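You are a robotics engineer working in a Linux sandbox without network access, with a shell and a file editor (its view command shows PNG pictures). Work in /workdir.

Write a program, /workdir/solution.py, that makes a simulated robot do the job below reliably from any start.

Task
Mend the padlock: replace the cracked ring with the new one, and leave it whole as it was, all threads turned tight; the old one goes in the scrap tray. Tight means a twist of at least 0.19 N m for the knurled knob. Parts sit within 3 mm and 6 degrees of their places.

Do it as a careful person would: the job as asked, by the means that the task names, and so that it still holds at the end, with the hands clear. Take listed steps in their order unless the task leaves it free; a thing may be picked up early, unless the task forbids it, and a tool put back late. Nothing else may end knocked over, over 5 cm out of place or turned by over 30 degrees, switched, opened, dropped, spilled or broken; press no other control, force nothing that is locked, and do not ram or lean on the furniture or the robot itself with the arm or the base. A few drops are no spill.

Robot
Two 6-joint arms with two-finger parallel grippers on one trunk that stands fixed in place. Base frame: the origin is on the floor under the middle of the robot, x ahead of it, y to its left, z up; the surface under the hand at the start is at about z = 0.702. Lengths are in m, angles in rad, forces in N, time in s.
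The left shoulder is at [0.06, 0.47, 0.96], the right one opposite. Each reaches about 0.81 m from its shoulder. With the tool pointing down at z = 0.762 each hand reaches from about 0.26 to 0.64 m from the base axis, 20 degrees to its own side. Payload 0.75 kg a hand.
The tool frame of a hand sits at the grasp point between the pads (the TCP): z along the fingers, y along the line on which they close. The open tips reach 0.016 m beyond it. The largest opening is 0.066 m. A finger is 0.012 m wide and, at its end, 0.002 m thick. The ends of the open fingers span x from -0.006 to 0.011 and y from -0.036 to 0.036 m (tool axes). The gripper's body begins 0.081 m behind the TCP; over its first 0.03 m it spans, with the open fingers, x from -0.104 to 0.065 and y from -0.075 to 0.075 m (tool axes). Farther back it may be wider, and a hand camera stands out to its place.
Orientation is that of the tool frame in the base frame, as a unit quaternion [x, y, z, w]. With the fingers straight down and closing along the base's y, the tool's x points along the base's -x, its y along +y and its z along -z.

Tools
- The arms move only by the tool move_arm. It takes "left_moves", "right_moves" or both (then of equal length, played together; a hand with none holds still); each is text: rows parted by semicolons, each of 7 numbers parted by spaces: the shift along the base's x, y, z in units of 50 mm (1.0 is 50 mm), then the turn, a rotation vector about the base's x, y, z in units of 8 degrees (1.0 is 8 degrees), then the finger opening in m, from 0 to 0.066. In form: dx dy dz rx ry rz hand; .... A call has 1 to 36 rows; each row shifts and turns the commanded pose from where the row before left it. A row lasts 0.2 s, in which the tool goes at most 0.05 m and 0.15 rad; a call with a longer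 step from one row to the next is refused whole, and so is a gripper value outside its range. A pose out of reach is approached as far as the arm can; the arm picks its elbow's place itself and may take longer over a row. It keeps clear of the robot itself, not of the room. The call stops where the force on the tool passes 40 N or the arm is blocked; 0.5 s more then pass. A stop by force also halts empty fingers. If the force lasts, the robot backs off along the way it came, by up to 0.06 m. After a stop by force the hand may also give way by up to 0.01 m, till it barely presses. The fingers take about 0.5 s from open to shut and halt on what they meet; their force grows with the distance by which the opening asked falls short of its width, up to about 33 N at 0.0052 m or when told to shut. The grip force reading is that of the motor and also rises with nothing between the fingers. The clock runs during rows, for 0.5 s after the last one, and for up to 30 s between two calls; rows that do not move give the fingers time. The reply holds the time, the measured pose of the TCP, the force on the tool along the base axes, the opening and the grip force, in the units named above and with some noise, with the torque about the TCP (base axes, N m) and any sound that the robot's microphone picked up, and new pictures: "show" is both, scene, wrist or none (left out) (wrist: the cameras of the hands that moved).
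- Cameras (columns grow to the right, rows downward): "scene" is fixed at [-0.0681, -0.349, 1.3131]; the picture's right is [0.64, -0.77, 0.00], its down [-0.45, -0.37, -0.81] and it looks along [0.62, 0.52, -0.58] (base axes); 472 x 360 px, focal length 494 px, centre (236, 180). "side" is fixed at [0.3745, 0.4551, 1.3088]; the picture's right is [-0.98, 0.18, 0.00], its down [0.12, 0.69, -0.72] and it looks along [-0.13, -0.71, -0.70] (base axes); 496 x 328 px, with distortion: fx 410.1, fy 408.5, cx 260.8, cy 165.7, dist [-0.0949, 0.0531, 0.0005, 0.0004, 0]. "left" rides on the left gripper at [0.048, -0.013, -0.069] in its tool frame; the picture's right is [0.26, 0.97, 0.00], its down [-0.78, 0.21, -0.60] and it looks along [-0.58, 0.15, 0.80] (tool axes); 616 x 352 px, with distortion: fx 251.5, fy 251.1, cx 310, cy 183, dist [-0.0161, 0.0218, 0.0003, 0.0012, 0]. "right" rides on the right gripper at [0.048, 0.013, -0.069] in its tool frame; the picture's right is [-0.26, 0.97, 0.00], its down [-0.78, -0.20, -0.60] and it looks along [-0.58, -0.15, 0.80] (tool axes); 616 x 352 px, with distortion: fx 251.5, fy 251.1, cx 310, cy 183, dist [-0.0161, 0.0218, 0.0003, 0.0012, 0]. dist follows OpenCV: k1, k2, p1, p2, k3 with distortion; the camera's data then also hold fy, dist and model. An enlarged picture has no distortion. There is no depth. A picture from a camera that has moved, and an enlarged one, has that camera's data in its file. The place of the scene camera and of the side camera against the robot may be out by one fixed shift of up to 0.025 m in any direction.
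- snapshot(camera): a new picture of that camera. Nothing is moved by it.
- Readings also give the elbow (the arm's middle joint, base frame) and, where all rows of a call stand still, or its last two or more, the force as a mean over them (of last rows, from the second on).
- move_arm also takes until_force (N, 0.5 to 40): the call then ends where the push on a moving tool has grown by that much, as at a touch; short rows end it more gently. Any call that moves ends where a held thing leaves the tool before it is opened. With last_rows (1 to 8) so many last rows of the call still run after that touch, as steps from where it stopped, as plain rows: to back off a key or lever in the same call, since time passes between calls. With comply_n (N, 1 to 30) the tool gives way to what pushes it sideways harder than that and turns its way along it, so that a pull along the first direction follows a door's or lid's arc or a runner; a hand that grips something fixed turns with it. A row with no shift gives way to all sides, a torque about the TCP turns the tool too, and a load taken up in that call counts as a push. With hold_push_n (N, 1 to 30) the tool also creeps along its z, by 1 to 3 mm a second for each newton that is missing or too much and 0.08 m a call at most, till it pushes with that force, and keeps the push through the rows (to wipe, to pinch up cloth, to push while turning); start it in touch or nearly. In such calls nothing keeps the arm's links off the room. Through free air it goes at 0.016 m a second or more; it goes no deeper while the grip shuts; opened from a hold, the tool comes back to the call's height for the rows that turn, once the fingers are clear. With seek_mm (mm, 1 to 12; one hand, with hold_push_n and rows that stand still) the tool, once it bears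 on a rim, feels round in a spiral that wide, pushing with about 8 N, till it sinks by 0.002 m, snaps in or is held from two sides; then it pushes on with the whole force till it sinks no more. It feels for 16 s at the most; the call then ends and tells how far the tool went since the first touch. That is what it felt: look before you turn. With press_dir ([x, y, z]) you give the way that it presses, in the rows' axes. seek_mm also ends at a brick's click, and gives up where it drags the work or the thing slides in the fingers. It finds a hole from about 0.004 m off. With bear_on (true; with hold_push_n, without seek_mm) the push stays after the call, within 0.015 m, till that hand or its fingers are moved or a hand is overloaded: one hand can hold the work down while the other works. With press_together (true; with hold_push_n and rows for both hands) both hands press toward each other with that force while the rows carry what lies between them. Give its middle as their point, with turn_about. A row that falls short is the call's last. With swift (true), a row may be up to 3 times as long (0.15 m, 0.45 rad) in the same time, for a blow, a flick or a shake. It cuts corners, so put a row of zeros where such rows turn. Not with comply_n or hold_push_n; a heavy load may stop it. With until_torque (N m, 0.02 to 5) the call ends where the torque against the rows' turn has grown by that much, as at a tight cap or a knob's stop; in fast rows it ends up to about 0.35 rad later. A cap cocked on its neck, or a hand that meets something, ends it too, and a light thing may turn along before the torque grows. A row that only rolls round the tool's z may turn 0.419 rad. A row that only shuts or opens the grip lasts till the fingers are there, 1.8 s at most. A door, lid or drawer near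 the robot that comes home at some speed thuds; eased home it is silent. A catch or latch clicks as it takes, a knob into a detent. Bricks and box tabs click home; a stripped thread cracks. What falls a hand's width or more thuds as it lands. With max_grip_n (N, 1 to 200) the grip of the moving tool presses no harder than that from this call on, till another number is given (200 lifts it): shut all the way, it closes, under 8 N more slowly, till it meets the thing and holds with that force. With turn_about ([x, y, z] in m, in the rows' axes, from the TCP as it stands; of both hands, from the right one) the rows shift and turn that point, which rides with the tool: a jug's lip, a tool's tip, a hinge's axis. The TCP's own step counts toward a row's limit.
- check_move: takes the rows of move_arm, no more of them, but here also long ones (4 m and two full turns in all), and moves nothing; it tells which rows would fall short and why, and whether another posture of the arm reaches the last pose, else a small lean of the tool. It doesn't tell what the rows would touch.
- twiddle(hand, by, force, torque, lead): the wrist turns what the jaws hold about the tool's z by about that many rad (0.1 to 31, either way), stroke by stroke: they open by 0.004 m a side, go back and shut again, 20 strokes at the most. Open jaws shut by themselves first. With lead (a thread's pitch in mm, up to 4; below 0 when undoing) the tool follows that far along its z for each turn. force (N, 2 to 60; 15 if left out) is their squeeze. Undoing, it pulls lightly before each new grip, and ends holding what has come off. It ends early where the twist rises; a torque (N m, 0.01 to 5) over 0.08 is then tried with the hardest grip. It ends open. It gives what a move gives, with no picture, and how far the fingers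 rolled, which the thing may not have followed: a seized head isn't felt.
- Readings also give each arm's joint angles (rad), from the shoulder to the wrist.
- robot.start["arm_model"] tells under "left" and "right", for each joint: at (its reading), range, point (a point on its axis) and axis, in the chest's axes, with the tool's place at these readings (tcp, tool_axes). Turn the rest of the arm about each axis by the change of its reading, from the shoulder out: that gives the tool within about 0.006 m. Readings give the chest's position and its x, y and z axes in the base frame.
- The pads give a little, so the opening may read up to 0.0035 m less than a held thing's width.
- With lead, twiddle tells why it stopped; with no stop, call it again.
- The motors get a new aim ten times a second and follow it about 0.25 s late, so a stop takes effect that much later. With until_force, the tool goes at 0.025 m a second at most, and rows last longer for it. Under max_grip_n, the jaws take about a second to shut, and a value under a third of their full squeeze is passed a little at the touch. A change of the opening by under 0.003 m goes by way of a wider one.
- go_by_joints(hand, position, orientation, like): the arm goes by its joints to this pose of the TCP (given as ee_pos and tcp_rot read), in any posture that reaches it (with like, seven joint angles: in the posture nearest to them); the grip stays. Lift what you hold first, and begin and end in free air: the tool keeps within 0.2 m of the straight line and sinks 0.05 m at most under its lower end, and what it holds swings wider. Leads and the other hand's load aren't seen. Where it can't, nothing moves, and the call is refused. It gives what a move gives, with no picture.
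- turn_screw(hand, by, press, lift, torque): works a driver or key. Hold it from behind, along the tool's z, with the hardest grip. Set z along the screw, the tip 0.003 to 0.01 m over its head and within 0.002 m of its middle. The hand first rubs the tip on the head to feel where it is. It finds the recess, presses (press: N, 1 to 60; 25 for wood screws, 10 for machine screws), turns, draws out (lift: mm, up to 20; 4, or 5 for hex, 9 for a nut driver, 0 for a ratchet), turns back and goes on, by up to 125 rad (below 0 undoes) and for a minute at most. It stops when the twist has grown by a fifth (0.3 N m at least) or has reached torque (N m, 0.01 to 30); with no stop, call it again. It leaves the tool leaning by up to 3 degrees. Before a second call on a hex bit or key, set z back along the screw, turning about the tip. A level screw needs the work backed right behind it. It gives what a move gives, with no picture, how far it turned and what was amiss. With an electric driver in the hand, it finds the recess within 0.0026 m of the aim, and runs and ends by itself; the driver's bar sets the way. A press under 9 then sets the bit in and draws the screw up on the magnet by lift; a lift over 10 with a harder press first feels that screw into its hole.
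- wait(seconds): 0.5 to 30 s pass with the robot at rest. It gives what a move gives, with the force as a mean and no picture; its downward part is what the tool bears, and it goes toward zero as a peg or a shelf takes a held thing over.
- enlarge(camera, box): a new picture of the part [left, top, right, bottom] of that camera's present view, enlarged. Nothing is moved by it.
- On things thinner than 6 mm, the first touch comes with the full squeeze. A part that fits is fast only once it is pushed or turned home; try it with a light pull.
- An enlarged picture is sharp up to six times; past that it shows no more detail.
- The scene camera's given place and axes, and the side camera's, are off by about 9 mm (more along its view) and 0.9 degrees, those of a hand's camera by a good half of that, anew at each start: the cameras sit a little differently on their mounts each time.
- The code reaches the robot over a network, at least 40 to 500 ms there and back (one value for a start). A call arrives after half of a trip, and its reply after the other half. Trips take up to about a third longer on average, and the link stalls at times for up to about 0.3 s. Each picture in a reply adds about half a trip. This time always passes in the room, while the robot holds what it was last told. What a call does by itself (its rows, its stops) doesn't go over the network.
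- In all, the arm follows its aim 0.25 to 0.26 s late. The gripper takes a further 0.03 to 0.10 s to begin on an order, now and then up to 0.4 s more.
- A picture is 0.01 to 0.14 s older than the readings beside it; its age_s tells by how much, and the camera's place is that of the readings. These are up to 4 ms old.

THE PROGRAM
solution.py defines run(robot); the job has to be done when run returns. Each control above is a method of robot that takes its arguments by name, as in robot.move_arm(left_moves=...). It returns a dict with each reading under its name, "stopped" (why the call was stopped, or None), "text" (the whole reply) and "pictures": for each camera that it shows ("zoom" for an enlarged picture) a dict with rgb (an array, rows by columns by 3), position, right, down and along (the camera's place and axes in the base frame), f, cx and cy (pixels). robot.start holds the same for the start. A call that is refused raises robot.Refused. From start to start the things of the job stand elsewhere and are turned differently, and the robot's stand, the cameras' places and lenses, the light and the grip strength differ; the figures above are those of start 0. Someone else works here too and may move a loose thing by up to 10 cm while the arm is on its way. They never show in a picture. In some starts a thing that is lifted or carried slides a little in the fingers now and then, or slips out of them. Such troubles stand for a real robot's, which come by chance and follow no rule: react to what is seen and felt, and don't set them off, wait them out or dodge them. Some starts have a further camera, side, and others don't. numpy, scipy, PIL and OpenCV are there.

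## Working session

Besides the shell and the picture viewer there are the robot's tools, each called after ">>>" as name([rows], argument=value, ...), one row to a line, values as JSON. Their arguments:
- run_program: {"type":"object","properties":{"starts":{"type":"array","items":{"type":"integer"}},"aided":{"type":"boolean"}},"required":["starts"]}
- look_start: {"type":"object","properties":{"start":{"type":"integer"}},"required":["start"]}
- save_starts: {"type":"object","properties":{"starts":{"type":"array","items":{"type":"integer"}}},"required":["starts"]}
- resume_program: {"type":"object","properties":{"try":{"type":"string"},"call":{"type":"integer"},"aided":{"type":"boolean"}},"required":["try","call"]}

Start 0 reads:
time: 0.0
left_ee_pos: [0.3326, 0.1213, 1.0516]
left_tcp_rot: [0.002, 1.0, 0.009, -0.006]
left_force: [0.5, -0.4, 0.2]
left_wrist_torque: [-0.02, 0.0, 0.05]
left_opening: 0.0659
left_grip_force: 0.3
left_joint angles: [0.908, 0.309, 0.0, 1.183, 0.0, 1.672, 0.904]
left_elbow: [0.151, 0.354, 1.2281]
right_ee_pos: [0.3608, -0.2109, 1.0385]
right_tcp_rot: [-0.001, 1.0, -0.007, -0.008]
right_force: [-0.2, 0.0, 0.4]
right_wrist_torque: [-0.01, -0.01, 0.03]
right_opening: 0.0659
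right_grip_force: 0.0
right_joint angles: [0.71, 0.143, 0.0, 1.463, 0.0, 1.559, 0.707]
right_elbow: [0.1371, -0.404, 1.2481]
chest position: [-0.0001, -0.0, 0.96]
chest axes: [[1.0, -0.0002, 0.0], [0.0002, 1.0, 0.0], [0.0, 0.0, 1.0]]
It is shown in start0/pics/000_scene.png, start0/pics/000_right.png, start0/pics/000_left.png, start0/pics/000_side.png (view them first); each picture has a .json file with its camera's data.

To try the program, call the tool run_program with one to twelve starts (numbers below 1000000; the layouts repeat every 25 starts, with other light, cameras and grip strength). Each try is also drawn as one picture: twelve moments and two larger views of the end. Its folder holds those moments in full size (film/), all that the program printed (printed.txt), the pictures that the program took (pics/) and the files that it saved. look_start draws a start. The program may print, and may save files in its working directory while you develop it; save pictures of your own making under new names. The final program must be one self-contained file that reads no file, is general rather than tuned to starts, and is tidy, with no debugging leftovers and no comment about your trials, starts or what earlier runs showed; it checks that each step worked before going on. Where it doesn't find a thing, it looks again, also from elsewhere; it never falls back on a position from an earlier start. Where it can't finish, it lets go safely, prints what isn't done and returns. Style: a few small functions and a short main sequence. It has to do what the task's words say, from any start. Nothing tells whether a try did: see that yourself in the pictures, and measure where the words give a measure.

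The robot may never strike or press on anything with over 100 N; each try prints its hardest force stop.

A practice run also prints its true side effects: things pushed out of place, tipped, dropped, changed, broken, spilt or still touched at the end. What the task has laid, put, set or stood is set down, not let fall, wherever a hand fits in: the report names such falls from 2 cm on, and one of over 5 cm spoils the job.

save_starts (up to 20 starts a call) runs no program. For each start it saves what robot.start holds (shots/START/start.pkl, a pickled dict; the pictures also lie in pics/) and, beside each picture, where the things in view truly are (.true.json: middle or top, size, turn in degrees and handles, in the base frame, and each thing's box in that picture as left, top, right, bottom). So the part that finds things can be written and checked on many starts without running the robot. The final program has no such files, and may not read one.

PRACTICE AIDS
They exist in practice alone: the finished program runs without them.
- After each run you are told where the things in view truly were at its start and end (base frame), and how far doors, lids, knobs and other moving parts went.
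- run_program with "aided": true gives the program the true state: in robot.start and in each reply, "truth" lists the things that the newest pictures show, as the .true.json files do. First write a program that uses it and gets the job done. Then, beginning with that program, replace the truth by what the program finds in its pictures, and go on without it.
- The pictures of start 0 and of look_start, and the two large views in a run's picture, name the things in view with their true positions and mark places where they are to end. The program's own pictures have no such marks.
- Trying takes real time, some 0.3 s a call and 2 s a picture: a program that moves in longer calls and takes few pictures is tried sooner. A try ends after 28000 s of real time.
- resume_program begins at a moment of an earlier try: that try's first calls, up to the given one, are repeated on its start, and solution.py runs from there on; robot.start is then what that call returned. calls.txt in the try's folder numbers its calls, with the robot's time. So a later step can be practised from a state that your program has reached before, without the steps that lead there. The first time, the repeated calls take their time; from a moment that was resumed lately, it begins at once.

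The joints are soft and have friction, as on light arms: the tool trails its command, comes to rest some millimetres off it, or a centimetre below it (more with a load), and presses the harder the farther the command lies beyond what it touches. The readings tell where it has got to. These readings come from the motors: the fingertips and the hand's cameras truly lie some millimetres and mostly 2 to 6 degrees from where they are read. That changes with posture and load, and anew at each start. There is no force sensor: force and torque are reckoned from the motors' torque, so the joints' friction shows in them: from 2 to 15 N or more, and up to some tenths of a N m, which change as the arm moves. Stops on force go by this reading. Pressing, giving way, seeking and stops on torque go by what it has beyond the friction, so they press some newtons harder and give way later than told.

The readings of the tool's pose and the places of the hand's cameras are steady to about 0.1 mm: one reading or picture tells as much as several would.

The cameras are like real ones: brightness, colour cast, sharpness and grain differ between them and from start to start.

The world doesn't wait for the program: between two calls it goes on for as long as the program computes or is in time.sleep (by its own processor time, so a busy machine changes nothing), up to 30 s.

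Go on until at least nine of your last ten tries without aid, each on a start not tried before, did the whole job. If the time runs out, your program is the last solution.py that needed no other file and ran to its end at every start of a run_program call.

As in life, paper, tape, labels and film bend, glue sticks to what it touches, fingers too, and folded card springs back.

```bash
cd /workdir; ls -laR . | head -50; for f in start0/pics/*.json; do echo $f; cat $f; echo; done; nproc; free -g; python3 -c "import cv2, numpy, scipy; print(cv2.__version__, numpy.__version__, scipy.__version__)"; pip list 2>/dev/null
```

```text
.:
total 16
drwxr-xr-x  4 agent agent 4096 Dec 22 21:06 .
drwxr-xr-x 22 root  root  4096 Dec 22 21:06 ..
drwxr-xr-x  2 agent agent 4096 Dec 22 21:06 pics
drwxr-xr-x  3 agent agent 4096 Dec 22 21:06 start0

./pics:
total 8
drwxr-xr-x 2 agent agent 4096 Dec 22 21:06 .
drwxr-xr-x 4 agent agent 4096 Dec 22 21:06 ..

./start0:
total 12
drwxr-xr-x 3 agent agent 4096 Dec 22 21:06 .
drwxr-xr-x 4 agent agent 4096 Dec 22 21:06 ..
drwxr-xr-x 2 agent agent 4096 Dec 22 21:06 pics

./start0/pics:
total 1140
drwxr-xr-x 2 agent agent   4096 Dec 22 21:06 .
drwxr-xr-x 3 agent agent   4096 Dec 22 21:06 ..
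-rw-r--r-- 1 agent agent    274 Jan  1  1970 000_left.json
-rw-r--r-- 1 agent agent 323135 Jan  1  1970 000_left.png
-rw-r--r-- 1 agent agent    277 Jan  1  1970 000_right.json
-rw-r--r-- 1 agent agent 299705 Jan  1  1970 000_right.png
-rw-r--r-- 1 agent agent    196 Jan  1  1970 000_scene.json
-rw-r--r-- 1 agent agent 283162 Jan  1  1970 000_scene.png
-rw-r--r-- 1 agent agent    276 Jan  1  1970 000_side.json
-rw-r--r-- 1 agent agent 227749 Jan  1  1970 000_side.png
start0/pics/000_left.json
{"position": [0.2863, 0.1068, 1.122], "right": [-0.2505, 0.968, 0.0191], "down": [0.7848, 0.1916, 0.5894], "along": [0.5668, 0.1626, -0.8077], "f": 251.5, "cx": 310.0, "cy": 183.0, "fy": 251.1, "dist": [-0.0161, 0.0218, 0.0003, 0.0012, 0], "model": "radial", "age_s": 0.017}
start0/pics/000_right.json
{"position": [0.3141, -0.198, 1.1085], "right": [0.2548, 0.9668, -0.0186], "down": [0.7857, -0.1958, 0.5866], "along": [0.5635, -0.1642, -0.8096], "f": 251.5, "cx": 310.0, "cy": 183.0, "fy": 251.1, "dist": [-0.0161, 0.0218, 0.0003, 0.0012, 0], "model": "radial", "age_s": 0.04}
start0/pics/000_scene.json
{"position": [-0.0681, -0.349, 1.3131], "right": [0.64, -0.7684, 0.0], "down": [-0.4474, -0.3726, -0.813], "along": [0.6247, 0.5203, -0.5822], "f": 494.5, "cx": 236.0, "cy": 180.0, "age_s": 0.043}
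start0/pics/000_side.json
{"position": [0.3745, 0.4551, 1.3088], "right": [-0.9845, 0.1755, 0.0], "down": [0.1223, 0.6859, -0.7174], "along": [-0.1259, -0.7062, -0.6967], "f": 410.1, "cx": 260.8, "cy": 165.7, "fy": 408.5, "dist": [-0.0949, 0.0531, 0.0005, 0.0004, 0], "model": "radial", "age_s": 0.065}
2
               total        used        free      shared  buff/cache   available
Mem:               3           0           3           0           0           3
Swap:              0           0           0
4.12.0 2.3.5 1.16.1
```

View /workdir/start0/pics/000_scene.png

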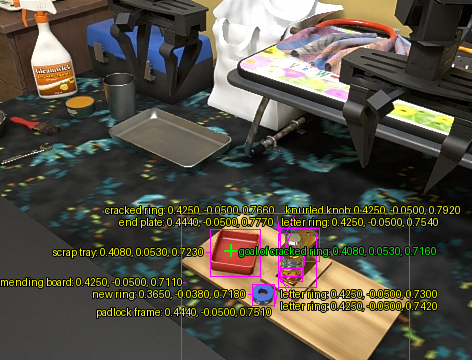

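View /workdir/start0/pics/000_right.png

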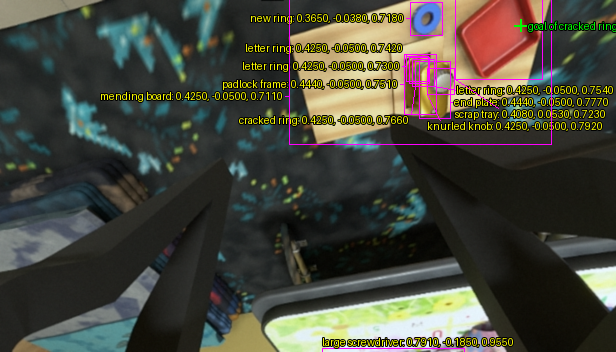

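View /workdir/start0/pics/000_left.png

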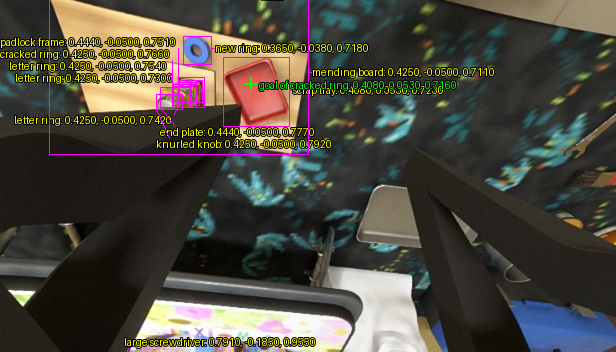

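View /workdir/start0/pics/000_side.png

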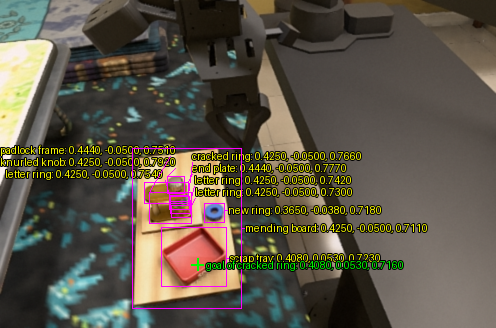

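>>> save_starts(starts=[0,1,2,3,4,5,6,7,8,9,10,11,12,13,14,15,16,17,18,19])

```text
shots/0: start.pkl, pics/000_scene.true.json, pics/000_right.true.json, pics/000_left.true.json, pics/000_side.true.json
shots/1: start.pkl, pics/000_scene.true.json, pics/000_right.true.json, pics/000_left.true.json, pics/000_side.true.json
shots/2: start.pkl, pics/000_scene.true.json, pics/000_right.true.json, pics/000_left.true.json, pics/000_side.true.json
shots/3: start.pkl, pics/000_scene.true.json, pics/000_right.true.json, pics/000_left.true.json, pics/000_side.true.json
shots/4: start.pkl, pics/000_scene.true.json, pics/000_right.true.json, pics/000_left.true.json, pics/000_side.true.json
shots/5: start.pkl, pics/000_scene.true.json, pics/000_right.true.json, pics/000_left.true.json, pics/000_side.true.json
shots/6: start.pkl, pics/000_scene.true.json, pics/000_right.true.json, pics/000_left.true.json, pics/000_side.true.json
shots/7: start.pkl, pics/000_scene.true.json, pics/000_right.true.json, pics/000_left.true.json, pics/000_side.true.json
shots/8: start.pkl, pics/000_scene.true.json, pics/000_right.true.json, pics/000_left.true.json, pics/000_side.true.json
shots/9: start.pkl, pics/000_scene.true.json, pics/000_right.true.json, pics/000_left.true.json, pics/000_side.true.json
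shots/10: start.pkl, pics/000_scene.true.json, pics/000_right.true.json, pics/000_left.true.json, pics/000_side.true.json
shots/11: start.pkl, pics/000_scene.true.json, pics/000_right.true.json, pics/000_left.true.json, pics/000_side.true.json
shots/12: start.pkl, pics/000_scene.true.json, pics/000_right.true.json, pics/000_left.true.json, pics/000_side.true.json
shots/13: start.pkl, pics/000_scene.true.json, pics/000_right.true.json, pics/000_left.true.json, pics/000_side.true.json
shots/14: start.pkl, pics/000_scene.true.json, pics/000_right.true.json, pics/000_left.true.json, pics/000_side.true.json
shots/15: start.pkl, pics/000_scene.true.json, pics/000_right.true.json, pics/000_left.true.json, pics/000_side.true.json
shots/16: start.pkl, pics/000_scene.true.json, pics/000_right.true.json, pics/000_left.true.json, pics/000_side.true.json
shots/17: start.pkl, pics/000_scene.true.json, pics/000_right.true.json, pics/000_left.true.json, pics/000_side.true.json
shots/18: start.pkl, pics/000_scene.true.json, pics/000_right.true.json, pics/000_left.true.json, pics/000_side.true.json
shots/19: start.pkl, pics/000_scene.true.json, pics/000_right.true.json, pics/000_left.true.json, pics/000_side.true.json
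```

```bash
cd /workdir; ls -R shots/0; cat shots/0/pics/000_scene.true.json; echo; python3 -c "
import pickle
d=pickle.load(open('shots/0/start.pkl','rb'))
for k,v in d.items():
    if k=='pictures':
        for c,p in v.items(): print(c,{a:(b if a!='rgb' else b.shape) for a,b in p.items()})
    else: print(k,':',v)
"
```

```text
shots/0:
pics
start.pkl

shots/0/pics:
000_left.json
000_left.png
000_left.true.json
000_right.json
000_right.png
000_right.true.json
000_scene.json
000_scene.png
000_scene.true.json
000_side.json
000_side.png
000_side.true.json
{"time_s": 0.0, "things": [{"name": "letter ring", "centre": [0.425, -0.05, 0.73], "size": [0.035, 0.035, 0.012], "yaw": -90.0, "tilt": 0, "foot_top_z": [0.724, 0.736], "box": [280, 268, 302, 281]}, {"name": "letter ring", "centre": [0.425, -0.05, 0.742], "size": [0.035, 0.035, 0.012], "yaw": -90.0, "tilt": 0, "foot_top_z": [0.736, 0.748], "box": [280, 265, 303, 276]}, {"name": "letter ring", "centre": [0.425, -0.05, 0.754], "size": [0.035, 0.035, 0.012], "yaw": -90.0, "tilt": 0, "foot_top_z": [0.748, 0.76], "box": [281, 259, 303, 271]}, {"name": "new ring", "centre": [0.365, -0.038, 0.718], "size": [0.035, 0.035, 0.012], "yaw": 169.0, "tilt": 0, "foot_top_z": [0.712, 0.724], "box": [252, 284, 274, 305]}, {"name": "end plate", "centre": [0.444, -0.05, 0.777], "size": [0.036, 0.074, 0.008], "yaw": -90.0, "tilt": 0, "foot_top_z": [0.773, 0.781], "box": [280, 228, 319, 261]}, {"name": "knurled knob", "centre": [0.425, -0.05, 0.792], "size": [0.027, 0.027, 0.022], "yaw": -90.0, "tilt": 0, "foot_top_z": [0.781, 0.803], "box": [285, 233, 303, 252]}, {"name": "cracked ring", "centre": [0.425, -0.05, 0.766], "size": [0.035, 0.035, 0.012], "yaw": -90.0, "tilt": 0, "foot_top_z": [0.76, 0.772], "box": [281, 255, 304, 265]}, {"name":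 "scrap", "top": [0.408, 0.053, 0.716], "size": [0.079, 0.069], "yaw": -151.0}, {"name": "scrap tray", "centre": [0.408, 0.053, 0.723], "size": [0.085, 0.075, 0.022], "yaw": -151.0, "tilt": 0, "foot_top_z": [0.712, 0.734], "box": [210, 229, 260, 276]}, {"name": "padlock frame", "centre": [0.444, -0.05, 0.751], "size": [0.036, 0.074, 0.079], "yaw": -90.0, "tilt": 0, "foot_top_z": [0.712, 0.791], "box": [278, 233, 316, 287]}, {"name": "mending board", "centre": [0.425, -0.05, 0.711], "size": [0.34, 0.17, 0.019], "yaw": -90.0, "tilt": 0, "foot_top_z": [0.702, 0.721], "box": [181, 213, 409, 360]}, {"name": "large screwdriver", "centre": [0.791, -0.185, 0.955], "size": [0.227, 0.029, 0.025], "yaw": 96.0, "tilt": 0, "foot_top_z": [0.942, 0.967]}]}
stopped : None
text : time: 0.0
left_ee_pos: [0.3326, 0.1213, 1.0516]
left_tcp_rot: [0.002, 1.0, 0.009, -0.006]
left_force: [0.5, -0.4, 0.2]
left_wrist_torque: [-0.02, 0.0, 0.05]
left_opening: 0.0659
left_grip_force: 0.3
left_joint angles: [0.908, 0.309, 0.0, 1.183, 0.0, 1.672, 0.904]
left_elbow: [0.151, 0.354, 1.2281]
right_ee_pos: [0.3608, -0.2109, 1.0385]
right_tcp_rot: [-0.001, 1.0, -0.007, -0.008]
right_force: [-0.2, 0.0, 0.4]
right_wrist_torque: [-0.01, -0.01, 0.03]
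right_opening: 0.0659
right_grip_force: 0.0
right_joint angles: [0.71, 0.143, 0.0, 1.463, 0.0, 1.559, 0.707]
right_elbow: [0.1371, -0.404, 1.2481]
chest position: [-0.0001, -0.0, 0.96]
chest axes: [[1.0, -0.0002, 0.0], [0.0002, 1.0, 0.0], [0.0, 0.0, 1.0]]
time : 0.0
left_ee_pos : [0.3326, 0.1213, 1.0516]
left_tcp_rot : [0.002, 1.0, 0.009, -0.006]
left_force : [0.5, -0.4, 0.2]
left_wrist_torque : [-0.02, 0.0, 0.05]
left_opening : 0.0659
left_grip_force : 0.3
left_joint angles : [0.908, 0.309, 0.0, 1.183, 0.0, 1.672, 0.904]
left_elbow : [0.151, 0.354, 1.2281]
right_ee_pos : [0.3608, -0.2109, 1.0385]
right_tcp_rot : [-0.001, 1.0, -0.007, -0.008]
right_force : [-0.2, 0.0, 0.4]
right_wrist_torque : [-0.01, -0.01, 0.03]
right_opening : 0.0659
right_grip_force : 0.0
right_joint angles : [0.71, 0.143, 0.0, 1.463, 0.0, 1.559, 0.707]
right_elbow : [0.1371, -0.404, 1.2481]
chest position : [-0.0001, -0.0, 0.96]
chest axes : [[1.0, -0.0002, 0.0], [0.0002, 1.0, 0.0], [0.0, 0.0, 1.0]]
scene {'position': array([-0.0681, -0.349 ,  1.3131]), 'right': array([ 0.64  , -0.7684,  0.    ]), 'down': array([-0.4474, -0.3726, -0.813 ]), 'along': array([ 0.6247,  0.5203, -0.5822]), 'f': 494.5, 'cx': 236.0, 'cy': 180.0, 'age_s': 0.043, 'rgb': (360, 472, 3)}
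right {'position': array([ 0.3141, -0.198 ,  1.1085]), 'right': array([ 0.2548,  0.9668, -0.0186]), 'down': array([ 0.7857, -0.1958,  0.5866]), 'along': array([ 0.5635, -0.1642, -0.8096]), 'f': 251.5, 'cx': 310.0, 'cy': 183.0, 'fy': 251.1, 'dist': array([-0.0161,  0.0218,  0.0003,  0.0012,  0.    ]), 'model': 'radial', 'age_s': 0.04, 'rgb': (352, 616, 3)}
left {'position': array([0.2863, 0.1068, 1.122 ]), 'right': array([-0.2505,  0.968 ,  0.0191]), 'down': array([0.7848, 0.1916, 0.5894]), 'along': array([ 0.5668,  0.1626, -0.8077]), 'f': 251.5, 'cx': 310.0, 'cy': 183.0, 'fy': 251.1, 'dist': array([-0.0161,  0.0218,  0.0003,  0.0012,  0.    ]), 'model': 'radial', 'age_s': 0.017, 'rgb': (352, 616, 3)}
side {'position': array([0.3745, 0.4551, 1.3088]), 'right': array([-0.9845,  0.1755,  0.    ]), 'down': array([ 0.1223,  0.6859, -0.7174]), 'along': array([-0.1259, -0.7062, -0.6967]), 'f': 410.1, 'cx': 260.8, 'cy': 165.7, 'fy': 408.5, 'dist': array([-0.0949,  0.0531,  0.0005,  0.0004,  0.    ]), 'model': 'radial', 'age_s': 0.065, 'rgb': (328, 496, 3)}
arm_model : {'left': {'at': [0.90757, 0.3084, 0.0, 1.18403, 0.0, 1.67133, 0.90373], 'range': [[-3.05433, 3.05433], [-1.81514, 1.22173], [0.0, 0.0], [0.03491, 3.10669], [-3.05433, 3.05433], [-1.8326, 2.19911], [-3.05433, 3.05433]], 'point': [[0.06, 0.47, -0.048], [0.06, 0.47, 0.0], [0.06, 0.47, 0.0], [0.151, 0.3535, 0.2678], [0.2737, 0.1964, 0.2835], [0.3351, 0.1179, 0.2913], [0.3337, 0.1197, 0.1866]], 'axis': [[0.0, 0.0, -1.0], [0.788, 0.6156, 0.0], [0.0, 0.0, 0.0], [0.788, 0.6156, 0.0], [-0.6137, 0.7856, -0.0784], [0.788, 0.6156, 0.0], [0.0136, -0.0174, 0.9998]], 'slides': [False, False, False, False, False, False, False], 'tcp': [0.3325, 0.1213, 0.0916], 'tool_axes': [[-0.9999, 0.003, 0.0129], [0.0033, 0.9998, 0.0173], [-0.0128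, 0.0174, -0.9998]]}, 'right': {'at': [0.71122, 0.14277, 0.0, 1.46259, 0.00017, 1.55788, 0.70738], 'range': [[-3.05433, 3.05433], [-1.81514, 1.22173], [0.0, 0.0], [0.03491, 3.10669], [-3.05433, 3.05433], [-1.8326, 2.19911], [-3.05433, 3.05433]], 'point': [[0.06, -0.47, -0.048], [0.06, -0.47, 0.0], [0.06, -0.47, 0.0], [0.137, -0.4037, 0.2885], [0.2884, -0.2732, 0.2816], [0.3641, -0.208, 0.2781], [0.3624, -0.2094, 0.1734]], 'axis': [[0.0, 0.0, 1.0], [-0.6527, 0.7576, 0.0], [0.0, 0.0, 0.0], [-0.6527, 0.7576, 0.0], [0.7572, 0.6523, -0.0345], [-0.6527, 0.7576, 0.0002], [-0.0165, -0.0139, -0.9998]], 'slides': [False, False, False, False, False, False, False], 'tcp': [0.3609, -0.2107, 0.0784], 'tool_axes': [[-0.9999, -0.0028, 0.0157], [-0.003, 0.9999, -0.0138], [-0.0157, -0.0139, -0.9998]]}}
```

>>> save_starts(starts=[20,21,22,23,24])

```text
shots/20: start.pkl, pics/000_scene.true.json, pics/000_right.true.json, pics/000_left.true.json, pics/000_side.true.json
shots/21: start.pkl, pics/000_scene.true.json, pics/000_right.true.json, pics/000_left.true.json, pics/000_side.true.json
shots/22: start.pkl, pics/000_scene.true.json, pics/000_right.true.json, pics/000_left.true.json, pics/000_side.true.json
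shots/23: start.pkl, pics/000_scene.true.json, pics/000_right.true.json, pics/000_left.true.json, pics/000_side.true.json
shots/24: start.pkl, pics/000_scene.true.json, pics/000_right.true.json, pics/000_left.true.json, pics/000_side.true.json
```

```bash
cd /workdir; cat > summ.py <<'E'
import json,glob,pickle
for s in range(25):
    T={}
    for f in sorted(glob.glob(f'shots/{s}/pics/*.true.json')):
        for t in json.load(open(f))['things']:
            T[(t['name'],tuple(t.get('centre',t.get('top'))))]=t
    d=pickle.load(open(f'shots/{s}/start.pkl','rb'))
    print('==',s,[k for k in ('scene','side','left','right') if k in d], d['left_ee_pos'],d['right_ee_pos'],d['chest position'], d['scene']['position'], d['scene']['rgb'].shape, d['scene']['f'], d['left']['f'], d['left']['rgb'].shape, d['arm_model']['left']['point'][1])
    for (n,c),t in sorted(T.items()):
        print('   ',n,c,t['size'],t['yaw'],t.get('foot_top_z'))
E
python3 summ.py
```

```text
Traceback (most recent call last):
  File "/workdir/summ.py", line 8, in <module>
    print('==',s,[k for k in ('scene','side','left','right') if k in d], d['left_ee_pos'],d['right_ee_pos'],d['chest position'], d['scene']['position'], d['scene']['rgb'].shape, d['scene']['f'], d['left']['f'], d['left']['rgb'].shape, d['arm_model']['left']['point'][1])
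                                                                                                                                 ~^^^^^^^^^
KeyError: 'scene'
```

```bash
cd /workdir; sed -i "s/d\['scene'\]/d['pictures']['scene']/g; s/d\['left'\]/d['pictures']['left']/g; s/if k in d\]/if k in d['pictures']]/" summ.py; python3 summ.py | grep -v "letter ring\|scrap (" | cut -c1-220
```

```text
== 0 ['scene', 'side', 'left', 'right'] [0.3326, 0.1213, 1.0516] [0.3608, -0.2109, 1.0385] [-0.0001, -0.0, 0.96] [-0.0681 -0.349   1.3131] (360, 472, 3) 494.5 251.5 (352, 616, 3) [0.06, 0.47, 0.0]
    cracked ring (0.425, -0.05, 0.766) [0.035, 0.035, 0.012] -90.0 [0.76, 0.772]
    end plate (0.444, -0.05, 0.777) [0.036, 0.074, 0.008] -90.0 [0.773, 0.781]
    knurled knob (0.425, -0.05, 0.792) [0.027, 0.027, 0.022] -90.0 [0.781, 0.803]
    large screwdriver (0.791, -0.185, 0.955) [0.227, 0.029, 0.025] 96.0 [0.942, 0.967]
    mending board (0.425, -0.05, 0.711) [0.34, 0.17, 0.019] -90.0 [0.702, 0.721]
    new ring (0.365, -0.038, 0.718) [0.035, 0.035, 0.012] 169.0 [0.712, 0.724]
    padlock frame (0.444, -0.05, 0.751) [0.036, 0.074, 0.079] -90.0 [0.712, 0.791]
    scrap tray (0.408, 0.053, 0.723) [0.085, 0.075, 0.022] -151.0 [0.712, 0.734]
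== 1 ['scene', 'side', 'left', 'right'] [0.3725, 0.1885, 0.9941] [0.3243, -0.1394, 1.0324] [-0.0, -0.0002, 0.9601] [-0.2753 -0.5524  1.5231] (360, 472, 3) 494.5 251.5 (352, 616, 3) [0.06, 0.47, 0.0]
    cracked ring (0.425, 0.0, 0.766) [0.035, 0.035, 0.012] -90.0 [0.76, 0.772]
    end plate (0.444, 0.0, 0.777) [0.036, 0.074, 0.008] -90.0 [0.773, 0.781]
    knurled knob (0.425, 0.0, 0.792) [0.027, 0.027, 0.022] -90.0 [0.781, 0.803]
    mending board (0.425, 0.0, 0.711) [0.34, 0.17, 0.019] -90.0 [0.702, 0.721]
    new ring (0.36, -0.062, 0.718) [0.035, 0.035, 0.012] 83.0 [0.712, 0.724]
    padlock frame (0.444, 0.0, 0.751) [0.036, 0.074, 0.079] -90.0 [0.712, 0.791]
    scrap tray (0.318, 0.063, 0.72) [0.085, 0.075, 0.022] 97.0 [0.702, 0.737]
    thin screwdriver (0.777, 0.07, 0.949) [0.14, 0.016, 0.014] 70.0 [0.942, 0.955]
== 2 ['scene', 'side', 'left', 'right'] [0.324, 0.2654, 1.059] [0.2873, -0.0159, 1.0563] [-0.0001, -0.0, 0.9599] [0.2486 0.6848 1.231 ] (360, 472, 3) 494.5 251.5 (352, 616, 3) [0.06, 0.47, 0.0]
    cracked ring (0.425, 0.15, 0.766) [0.035, 0.035, 0.012] -90.0 [0.76, 0.772]
    end plate (0.444, 0.15, 0.777) [0.036, 0.074, 0.008] -90.0 [0.773, 0.781]
    knurled knob (0.425, 0.15, 0.792) [0.027, 0.027, 0.022] -90.0 [0.781, 0.803]
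    mending board (0.425, 0.15, 0.711) [0.34, 0.17, 0.019] -90.0 [0.702, 0.721]
    new ring (0.419, 0.221, 0.718) [0.035, 0.035, 0.012] -9.0 [0.712, 0.724]
    padlock frame (0.444, 0.15, 0.751) [0.036, 0.074, 0.079] -90.0 [0.712, 0.791]
    scrap tray (0.341, 0.132, 0.723) [0.085, 0.075, 0.022] -176.0 [0.712, 0.734]
== 3 ['scene', 'side', 'left', 'right'] [0.4371, 0.3182, 1.0046] [0.3465, -0.0563, 0.9563] [0.0001, 0.0, 0.96] [ 0.5369 -0.7402  1.4453] (360, 472, 3) 494.5 251.5 (352, 616, 3) [0.06, 0.47, 0.0]
    cable lock (0.864, 0.374, 0.951) [0.066, 0.05, 0.019] -98.0 [0.942, 0.961]
    cracked ring (0.425, 0.1, 0.766) [0.035, 0.035, 0.012] -90.0 [0.76, 0.772]
    end plate (0.444, 0.1, 0.777) [0.036, 0.074, 0.008] -90.0 [0.773, 0.781]
    knurled knob (0.425, 0.1, 0.792) [0.027, 0.027, 0.022] -90.0 [0.781, 0.803]
    mending board (0.425, 0.1, 0.711) [0.34, 0.17, 0.019] -90.0 [0.702, 0.721]
    new ring (0.494, 0.215, 0.718) [0.035, 0.035, 0.012] 10.0 [0.712, 0.724]
    padlock frame (0.444, 0.1, 0.751) [0.036, 0.074, 0.079] -90.0 [0.712, 0.791]
    scrap tray (0.425, -0.015, 0.723) [0.085, 0.075, 0.022] -90.0 [0.712, 0.734]
    short screwdriver (0.815, 0.096, 0.951) [0.114, 0.021, 0.018] 78.0 [0.942, 0.96]
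    steel tray (0.61, 0.575, 0.716) [0.27, 0.16, 0.028] -88.0 [0.702, 0.73]Traceback (most recent call last):
  File "/workdir/summ.py", line 10, in <module>
    print('   ',n,c,t['size'],t['yaw'],t.get('foot_top_z'))
                    ~^^^^^^^^
KeyError: 'size'
```

```bash
cd /workdir; sed -i "s/t\['size'\]/t.get('size')/; s/t\['yaw'\]/t.get('yaw'),t.get('tilt')/; s/t.get('top'))/t.get('top',[0]))/" summ.py; python3 summ.py | grep -v "letter ring\|scrap (" | cut -c1-220 | tail -n +38 | grep -v "padlock frame\|screwdriver\|cable lock" | sed 's/\[0.035, 0.035, 0.012\]//; s/\[0.036, 0.074, 0.008\]//; s/\[0.027, 0.027, 0.022\]//; s/\[0.34, 0.17, 0.019\]//; s/\[0.085, 0.075, 0.022\]//; s/(360, 472, 3) 494.5 251.5 (352, 616, 3) \[0.06, 0.47, 0.0\]//'
```

```text
    striped rag (0.82, 0.22, 0.956) None None None None
== 4 ['scene', 'side', 'left', 'right'] [0.3433, 0.2946, 0.9883] [0.3454, -0.0654, 0.9936] [0.0001, 0.0001, 0.9599] [ 0.3636 -0.4104  1.3533] 
    cracked ring (0.475, 0.1, 0.766)  -90.0 0 [0.76, 0.772]
    end plate (0.494, 0.1, 0.777)  -90.0 0 [0.773, 0.781]
    knurled knob (0.475, 0.1, 0.792)  -90.0 0 [0.781, 0.803]
    mending board (0.475, 0.1, 0.711)  -90.0 0 [0.702, 0.721]
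    new ring (0.531, 0.239, 0.718)  159.0 0 [0.712, 0.724]
    scrap tray (0.38, 0.09, 0.722)  -53.0 9 [0.702, 0.741]
== 5 ['scene', 'side', 'left', 'right'] [0.3843, 0.3636, 0.9794] [0.3506, -0.0071, 0.9644] [0.0, 0.0, 0.96] [ 0.3127 -0.4407  1.2312] (360, 472, 3) 478.8 251.5 (352, 616, 3) [0.06, 0.47, 0.0]
    cracked ring (0.425, 0.15, 0.766)  -90.0 0 [0.76, 0.772]
    end plate (0.444, 0.15, 0.777)  -90.0 0 [0.773, 0.781]
    knurled knob (0.425, 0.15, 0.792)  -90.0 0 [0.781, 0.803]
    mending board (0.425, 0.15, 0.711)  -90.0 0 [0.702, 0.721]
    new ring (0.385, 0.298, 0.718)  3.0 0 [0.712, 0.724]
    scrap tray (0.425, 0.035, 0.723)  -90.0 0 [0.712, 0.734]
    steel tray (0.61, 0.625, 0.716) [0.27, 0.16, 0.028] -88.0 0 [0.702, 0.73]
    striped rag (0.82, 0.27, 0.956) None None None None
== 6 ['scene', 'side', 'left', 'right'] [0.4269, 0.3403, 1.0356] [0.3496, -0.0348, 1.015] [-0.0, 0.0, 0.96] [ 0.3047 -0.4201  1.2288] 
    cracked ring (0.525, 0.1, 0.766)  -90.0 0 [0.76, 0.772]
    end plate (0.544, 0.1, 0.777)  -90.0 0 [0.773, 0.781]
    knurled knob (0.525, 0.1, 0.792)  -90.0 0 [0.781, 0.803]
    mending board (0.525, 0.1, 0.711)  -90.0 0 [0.702, 0.721]
    new ring (0.427, 0.326, 0.708)  -7.0 0 [0.702, 0.714]
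    scrap tray (0.47, 0.18, 0.723)  90.0 0 [0.712, 0.734]
== 7 ['scene', 'side', 'left', 'right'] [0.3431, 0.2917, 0.9954] [0.3483, -0.0465, 0.9986] [-0.0, -0.0001, 0.9598] [ 0.3614 -0.3833  1.3235] 
    cracked ring (0.425, 0.15, 0.766)  -90.0 0 [0.76, 0.772]
    end plate (0.444, 0.15, 0.777)  -90.0 0 [0.773, 0.781]
    knurled knob (0.425, 0.15, 0.792)  -90.0 0 [0.781, 0.803]
    mending board (0.425, 0.15, 0.711)  -90.0 0 [0.702, 0.721]
    new ring (0.302, 0.099, 0.708)  142.0 0 [0.702, 0.714]
    scrap tray (0.425, 0.035, 0.723)  -90.0 0 [0.712, 0.734]
== 8 ['scene', 'side', 'left', 'right'] [0.3373, 0.1056, 1.0319] [0.371, -0.2645, 0.9983] [-0.0001, 0.0001, 0.9601] [ 0.378  -0.6816  1.2206] 
    cracked ring (0.475, -0.05, 0.766)  -90.0 0 [0.76, 0.772]
    end plate (0.494, -0.05, 0.777)  -90.0 0 [0.773, 0.781]
    knurled knob (0.475, -0.05, 0.792)  -90.0 0 [0.781, 0.803]
    mending board (0.475, -0.05, 0.711)  -90.0 0 [0.702, 0.721]
    new ring (0.409, 0.083, 0.718)  92.0 0 [0.712, 0.724]
    scrap tray (0.496, -0.147, 0.723)  -54.0 0 [0.712, 0.734]
== 9 ['scene', 'side', 'left', 'right'] [0.4636, 0.3649, 0.98] [0.3443, -0.0725, 0.9895] [-0.0, 0.0001, 0.9599] [ 0.393  -0.4     1.3512] (360, 472, 3) 464.5 251.5 (352, 616, 3) [0.06, 0.47, 0.0]
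    cracked ring (0.475, 0.1, 0.766)  -90.0 0 [0.76, 0.772]
    end plate (0.494, 0.1, 0.777)  -90.0 0 [0.773, 0.781]
    knurled knob (0.475, 0.1, 0.792)  -90.0 0 [0.781, 0.803]
    mending board (0.475, 0.1, 0.711)  -90.0 0 [0.702, 0.721]
    new ring (0.521, 0.183, 0.718)  106.0 0 [0.712, 0.724]
    scrap tray (0.475, -0.015, 0.723)  -90.0 0 [0.712, 0.734]
    steel tray (0.66, 0.575, 0.716) [0.27, 0.16, 0.028] -88.0 0 [0.702, 0.73]
    striped rag (0.87, 0.22, 0.956) None None None None
== 10 ['scene', 'side', 'left', 'right'] [0.3347, 0.3348, 0.9794] [0.3506, -0.0177, 0.9823] [-0.0001, -0.0, 0.96] [0.593  0.528  1.3493] 
    cracked ring (0.425, 0.1, 0.766)  -90.0 0 [0.76, 0.772]
    end plate (0.444, 0.1, 0.777)  -90.0 0 [0.773, 0.781]
    knurled knob (0.425, 0.1, 0.792)  -90.0 0 [0.781, 0.803]
    mending board (0.425, 0.1, 0.711)  -90.0 0 [0.702, 0.721]
    new ring (0.361, 0.065, 0.718)  -16.0 0 [0.712, 0.724]
    scrap tray (0.332, 0.249, 0.722)  -144.0 9 [0.702, 0.742]
== 11 ['scene', 'side', 'left', 'right'] [0.4173, 0.2805, 0.9887] [0.3454, -0.0649, 0.9664] [-0.0002, 0.0002, 0.96] [0.7221 1.0773 1.1294] 
    cracked ring (0.475, 0.05, 0.766)  -90.0 0 [0.76, 0.772]
    end plate (0.494, 0.05, 0.777)  -90.0 0 [0.773, 0.781]
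    knurled knob (0.475, 0.05, 0.792)  -90.0 0 [0.781, 0.803]
    mending board (0.475, 0.05, 0.711)  -90.0 0 [0.702, 0.721]
    new ring (0.574, 0.009, 0.713)  26.0 20 [0.7, 0.727]
    scrap tray (0.466, 0.183, 0.723)  -167.0 0 [0.712, 0.734]
    steel tray (0.66, 0.525, 0.716) [0.27, 0.16, 0.028] -88.0 0 [0.702, 0.73]
== 12 ['scene', 'side', 'left', 'right'] [0.4505, 0.2748, 0.991] [0.3466, -0.0603, 0.9822] [0.0, 0.0001, 0.9601] [0.3913 1.1177 1.9239] 
    cracked ring (0.425, 0.1, 0.766)  -90.0 0 [0.76, 0.772]
    end plate (0.444, 0.1, 0.777)  -90.0 0 [0.773, 0.781]
    knurled knob (0.425, 0.1, 0.792)  -90.0 0 [0.781, 0.803]
    mending board (0.425, 0.1, 0.711)  -90.0 0 [0.702, 0.721]
    new ring (0.374, 0.266, 0.718)  -130.0 0 [0.712, 0.724]
    scrap tray (0.425, -0.015, 0.723)  -90.0 0 [0.712, 0.734]
    steel tray (0.61, 0.575, 0.716) [0.27, 0.16, 0.028] -88.0 0 [0.702, 0.73]
    striped rag (0.82, 0.22, 0.956) None None None None
== 13 ['scene', 'side', 'left', 'right'] [0.3171, 0.1583, 1.0556] [0.3353, -0.1101, 1.0054] [0.0, -0.0, 0.9602] [0.2355 0.525  1.4119] 
    cracked ring (0.425, 0.05, 0.766)  -90.0 0 [0.76, 0.772]
    end plate (0.444, 0.05, 0.777)  -90.0 0 [0.773, 0.781]
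    knurled knob (0.425, 0.05, 0.792)  -90.0 0 [0.781, 0.803]
    mending board (0.425, 0.05, 0.711)  -90.0 0 [0.702, 0.721]
    new ring (0.434, 0.215, 0.718)  127.0 0 [0.712, 0.724]
    scrap tray (0.425, -0.065, 0.723)  -90.0 0 [0.712, 0.734]
== 14 ['scene', 'side', 'left', 'right'] [0.452, 0.3684, 0.9919] [0.3487, -0.0396, 1.0131] [0.0, 0.0001, 0.96] [ 0.5968 -0.2952  1.3431] 
    cracked ring (0.425, 0.15, 0.766)  -90.0 0 [0.76, 0.772]
    end plate (0.444, 0.15, 0.777)  -90.0 0 [0.773, 0.781]
    knurled knob (0.425, 0.15, 0.792)  -90.0 0 [0.781, 0.803]
    mending board (0.425, 0.15, 0.711)  -90.0 0 [0.702, 0.721]
    new ring (0.346, 0.266, 0.718)  176.0 0 [0.712, 0.724]
    scrap tray (0.443, 0.06, 0.723)  13.0 0 [0.712, 0.734]
    steel tray (0.61, 0.625, 0.716) [0.27, 0.16, 0.028] -88.0 0 [0.702, 0.73]
    striped rag (0.82, 0.27, 0.956) None None None None
== 15 ['scene', 'side', 'left', 'right'] [0.3959, 0.3103, 1.003] [0.3452, -0.0647, 0.9571] [0.0001, 0.0001, 0.9601] [0.6929 0.7722 1.6351] 
    cracked ring (0.425, 0.1, 0.766)  -90.0 0 [0.76, 0.772]
    end plate (0.444, 0.1, 0.777)  -90.0 0 [0.773, 0.781]
    knurled knob (0.425, 0.1, 0.792)  -90.0 0 [0.781, 0.803]
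    mending board (0.425, 0.1, 0.711)  -90.0 0 [0.702, 0.721]
    new ring (0.354, 0.161, 0.718)  143.0 0 [0.712, 0.724]
    scrap tray (0.425, -0.015, 0.723)  -90.0 0 [0.712, 0.734]
    steel tray (0.61, 0.575, 0.716) [0.27, 0.16, 0.028] -88.0 0 [0.702, 0.73]
    striped rag (0.82, 0.22, 0.956) None None None None
== 16 ['scene', 'side', 'left', 'right'] [0.3573, 0.2178, 1.058] [0.3383, -0.099, 1.0154] [0.0, 0.0, 0.9601] [0.1519 0.8909 1.4605] 
    cracked ring (0.475, 0.1, 0.766)  -90.0 0 [0.76, 0.772]
    end plate (0.494, 0.1, 0.777)  -90.0 0 [0.773, 0.781]
    knurled knob (0.475, 0.1, 0.792)  -90.0 0 [0.781, 0.803]
    mending board (0.475, 0.1, 0.711)  -90.0 0 [0.702, 0.721]
    new ring (0.43, 0.213, 0.718)  30.0 0 [0.712, 0.724]
    scrap tray (0.383, 0.076, 0.722)  110.0 10 [0.702, 0.742]
== 17 ['scene', 'side', 'left', 'right'] [0.3503, 0.2743, 0.9568] [0.287, -0.0209, 1.0517] [0.0001, -0.0001, 0.9601] [-0.4127  0.6073  1.5156] 
    cracked ring (0.425, 0.1, 0.766)  -90.0 0 [0.76, 0.772]
    end plate (0.444, 0.1, 0.777)  -90.0 0 [0.773, 0.781]
    knurled knob (0.425, 0.1, 0.792)  -90.0 0 [0.781, 0.803]
    mending board (0.425, 0.1, 0.711)  -90.0 0 [0.702, 0.721]
    new ring (0.473, 0.257, 0.718)  -142.0 0 [0.712, 0.724]
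    scrap tray (0.323, 0.106, 0.721)  -39.0 8 [0.702, 0.739]
== 18 ['scene', 'side', 'left', 'right'] [0.3991, 0.1198, 0.9666] [0.4391, -0.3168, 1.0108] [-0.0001, 0.0001, 0.96] [ 0.1962 -0.8523  1.6   ] 
    cracked ring (0.475, -0.05, 0.766)  -90.0 0 [0.76, 0.772]
    end plate (0.494, -0.05, 0.777)  -90.0 0 [0.773, 0.781]
    knurled knob (0.475, -0.05, 0.792)  -90.0 0 [0.781, 0.803]
    mending board (0.475, -0.05, 0.711)  -90.0 0 [0.702, 0.721]
    new ring (0.487, 0.074, 0.718)  23.0 0 [0.712, 0.724]
    scrap tray (0.475, -0.165, 0.723)  -90.0 0 [0.712, 0.734]
== 19 ['scene', 'side', 'left', 'right'] [0.3611, 0.2116, 1.0259] [0.3475, -0.0501, 0.9607] [-0.0, -0.0001, 0.96] [0.2993 0.6606 1.2249] 
    cracked ring (0.425, 0.1, 0.766)  -90.0 0 [0.76, 0.772]
    end plate (0.444, 0.1, 0.777)  -90.0 0 [0.773, 0.781]
    knurled knob (0.425, 0.1, 0.792)  -90.0 0 [0.781, 0.803]
    mending board (0.425, 0.1, 0.711)  -90.0 0 [0.702, 0.721]
    new ring (0.331, 0.199, 0.714)  129.0 25 [0.698, 0.73]
    scrap tray (0.426, 0.013, 0.723)  91.0 0 [0.712, 0.734]
== 20 ['scene', 'side', 'left', 'right'] [0.376, 0.1807, 0.956] [0.3374, -0.1025, 0.9993] [0.0001, -0.0, 0.96] [0.7306 0.5456 1.2716] 
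    cracked ring (0.475, 0.05, 0.766)  -90.0 0 [0.76, 0.772]
    end plate (0.494, 0.05, 0.777)  -90.0 0 [0.773, 0.781]
    knurled knob (0.475, 0.05, 0.792)  -90.0 0 [0.781, 0.803]
    mending board (0.475, 0.05, 0.711)  -90.0 0 [0.702, 0.721]
    new ring (0.482, 0.226, 0.715)  -139.0 30 [0.698, 0.733]
    scrap tray (0.475, -0.065, 0.723)  -90.0 0 [0.712, 0.734]
== 21 ['scene', 'side', 'left', 'right'] [0.4122, 0.256, 0.9858] [0.3894, -0.1468, 0.9664] [-0.0, -0.0001, 0.9601] [ 0.3683 -0.8194  1.4548] 
    cracked ring (0.475, 0.05, 0.766)  -90.0 0 [0.76, 0.772]
    end plate (0.494, 0.05, 0.777)  -90.0 0 [0.773, 0.781]
    knurled knob (0.475, 0.05, 0.792)  -90.0 0 [0.781, 0.803]
    mending board (0.475, 0.05, 0.711)  -90.0 0 [0.702, 0.721]
    new ring (0.383, 0.112, 0.715)  -57.0 29 [0.698, 0.732]
    scrap tray (0.475, -0.065, 0.723)  -90.0 0 [0.712, 0.734]
== 22 ['scene', 'side', 'left', 'right'] [0.3715, 0.1896, 0.9613] [0.389, -0.1488, 0.9563] [0.0001, -0.0001, 0.9602] [-0.0334 -0.4034  1.3434] 
    cracked ring (0.425, 0.0, 0.766)  -90.0 0 [0.76, 0.772]
    end plate (0.444, 0.0, 0.777)  -90.0 0 [0.773, 0.781]
    knurled knob (0.425, 0.0, 0.792)  -90.0 0 [0.781, 0.803]
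    mending board (0.425, 0.0, 0.711)  -90.0 0 [0.702, 0.721]
    new ring (0.473, 0.112, 0.718)  -63.0 0 [0.712, 0.724]
    scrap tray (0.323, 0.024, 0.721)  -62.0 8 [0.702, 0.739]
== 23 ['scene', 'side', 'left', 'right'] [0.4191, 0.239, 0.9688] [0.3761, -0.1802, 1.003] [0.0, -0.0003, 0.9601] [0.5826 0.6512 1.0543] 
    cracked ring (0.425, 0.0, 0.766)  -90.0 0 [0.76, 0.772]
    end plate (0.444, 0.0, 0.777)  -90.0 0 [0.773, 0.781]
    knurled knob (0.425, 0.0, 0.792)  -90.0 0 [0.781, 0.803]
    mending board (0.425, 0.0, 0.711)  -90.0 0 [0.702, 0.721]
    new ring (0.523, 0.05, 0.713)  -119.0 21 [0.699, 0.728]
    scrap tray (0.365, 0.133, 0.723)  -2.0 0 [0.712, 0.734]
    steel tray (0.61, 0.475, 0.716) [0.27, 0.16, 0.028] -88.0 0 [0.702, 0.73]
    striped rag (0.82, 0.12, 0.956) None None None None
== 24 ['scene', 'side', 'left', 'right'] [0.4601, 0.318, 0.9739] [0.2806, -0.0665, 1.0287] [0.0, -0.0001, 0.9599] [0.5295 0.6634 1.281 ] 
    cracked ring (0.475, 0.15, 0.766)  -90.0 0 [0.76, 0.772]
    end plate (0.494, 0.15, 0.777)  -90.0 0 [0.773, 0.781]
    knurled knob (0.475, 0.15, 0.792)  -90.0 0 [0.781, 0.803]
    mending board (0.475, 0.15, 0.711)  -90.0 0 [0.702, 0.721]
    new ring (0.345, 0.231, 0.708)  170.0 0 [0.702, 0.714]
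    scrap tray (0.53, 0.065, 0.723)  -180.0 0 [0.712, 0.734]
    striped rag (0.87, 0.27, 0.956) None None None None
```

```bash
cd /workdir; mkdir -p v; cat > mont.py <<'E'
import pickle,numpy as np,cv2,sys
for cam in ['scene','side','left','right']:
  for part,rng in enumerate([range(0,12),range(12,25)]):
    ims=[]
    for s in rng:
        d=pickle.load(open(f'shots/{s}/start.pkl','rb'))
        im=d['pictures'][cam]['rgb'][:,:,::-1].copy()
        cv2.putText(im,str(s),(5,20),0,0.7,(0,255,255),2)
        ims.append(im)
    n=4 if cam in('scene','side') else 3
    while len(ims)%n: ims.append(ims[0]*0)
    cv2.imwrite(f'v/m_{cam}{part}.png',np.vstack([np.hstack(ims[i:i+n]) for i in range(0,len(ims),n)]))
E
python3 mont.py
```

```text
(no output)
```

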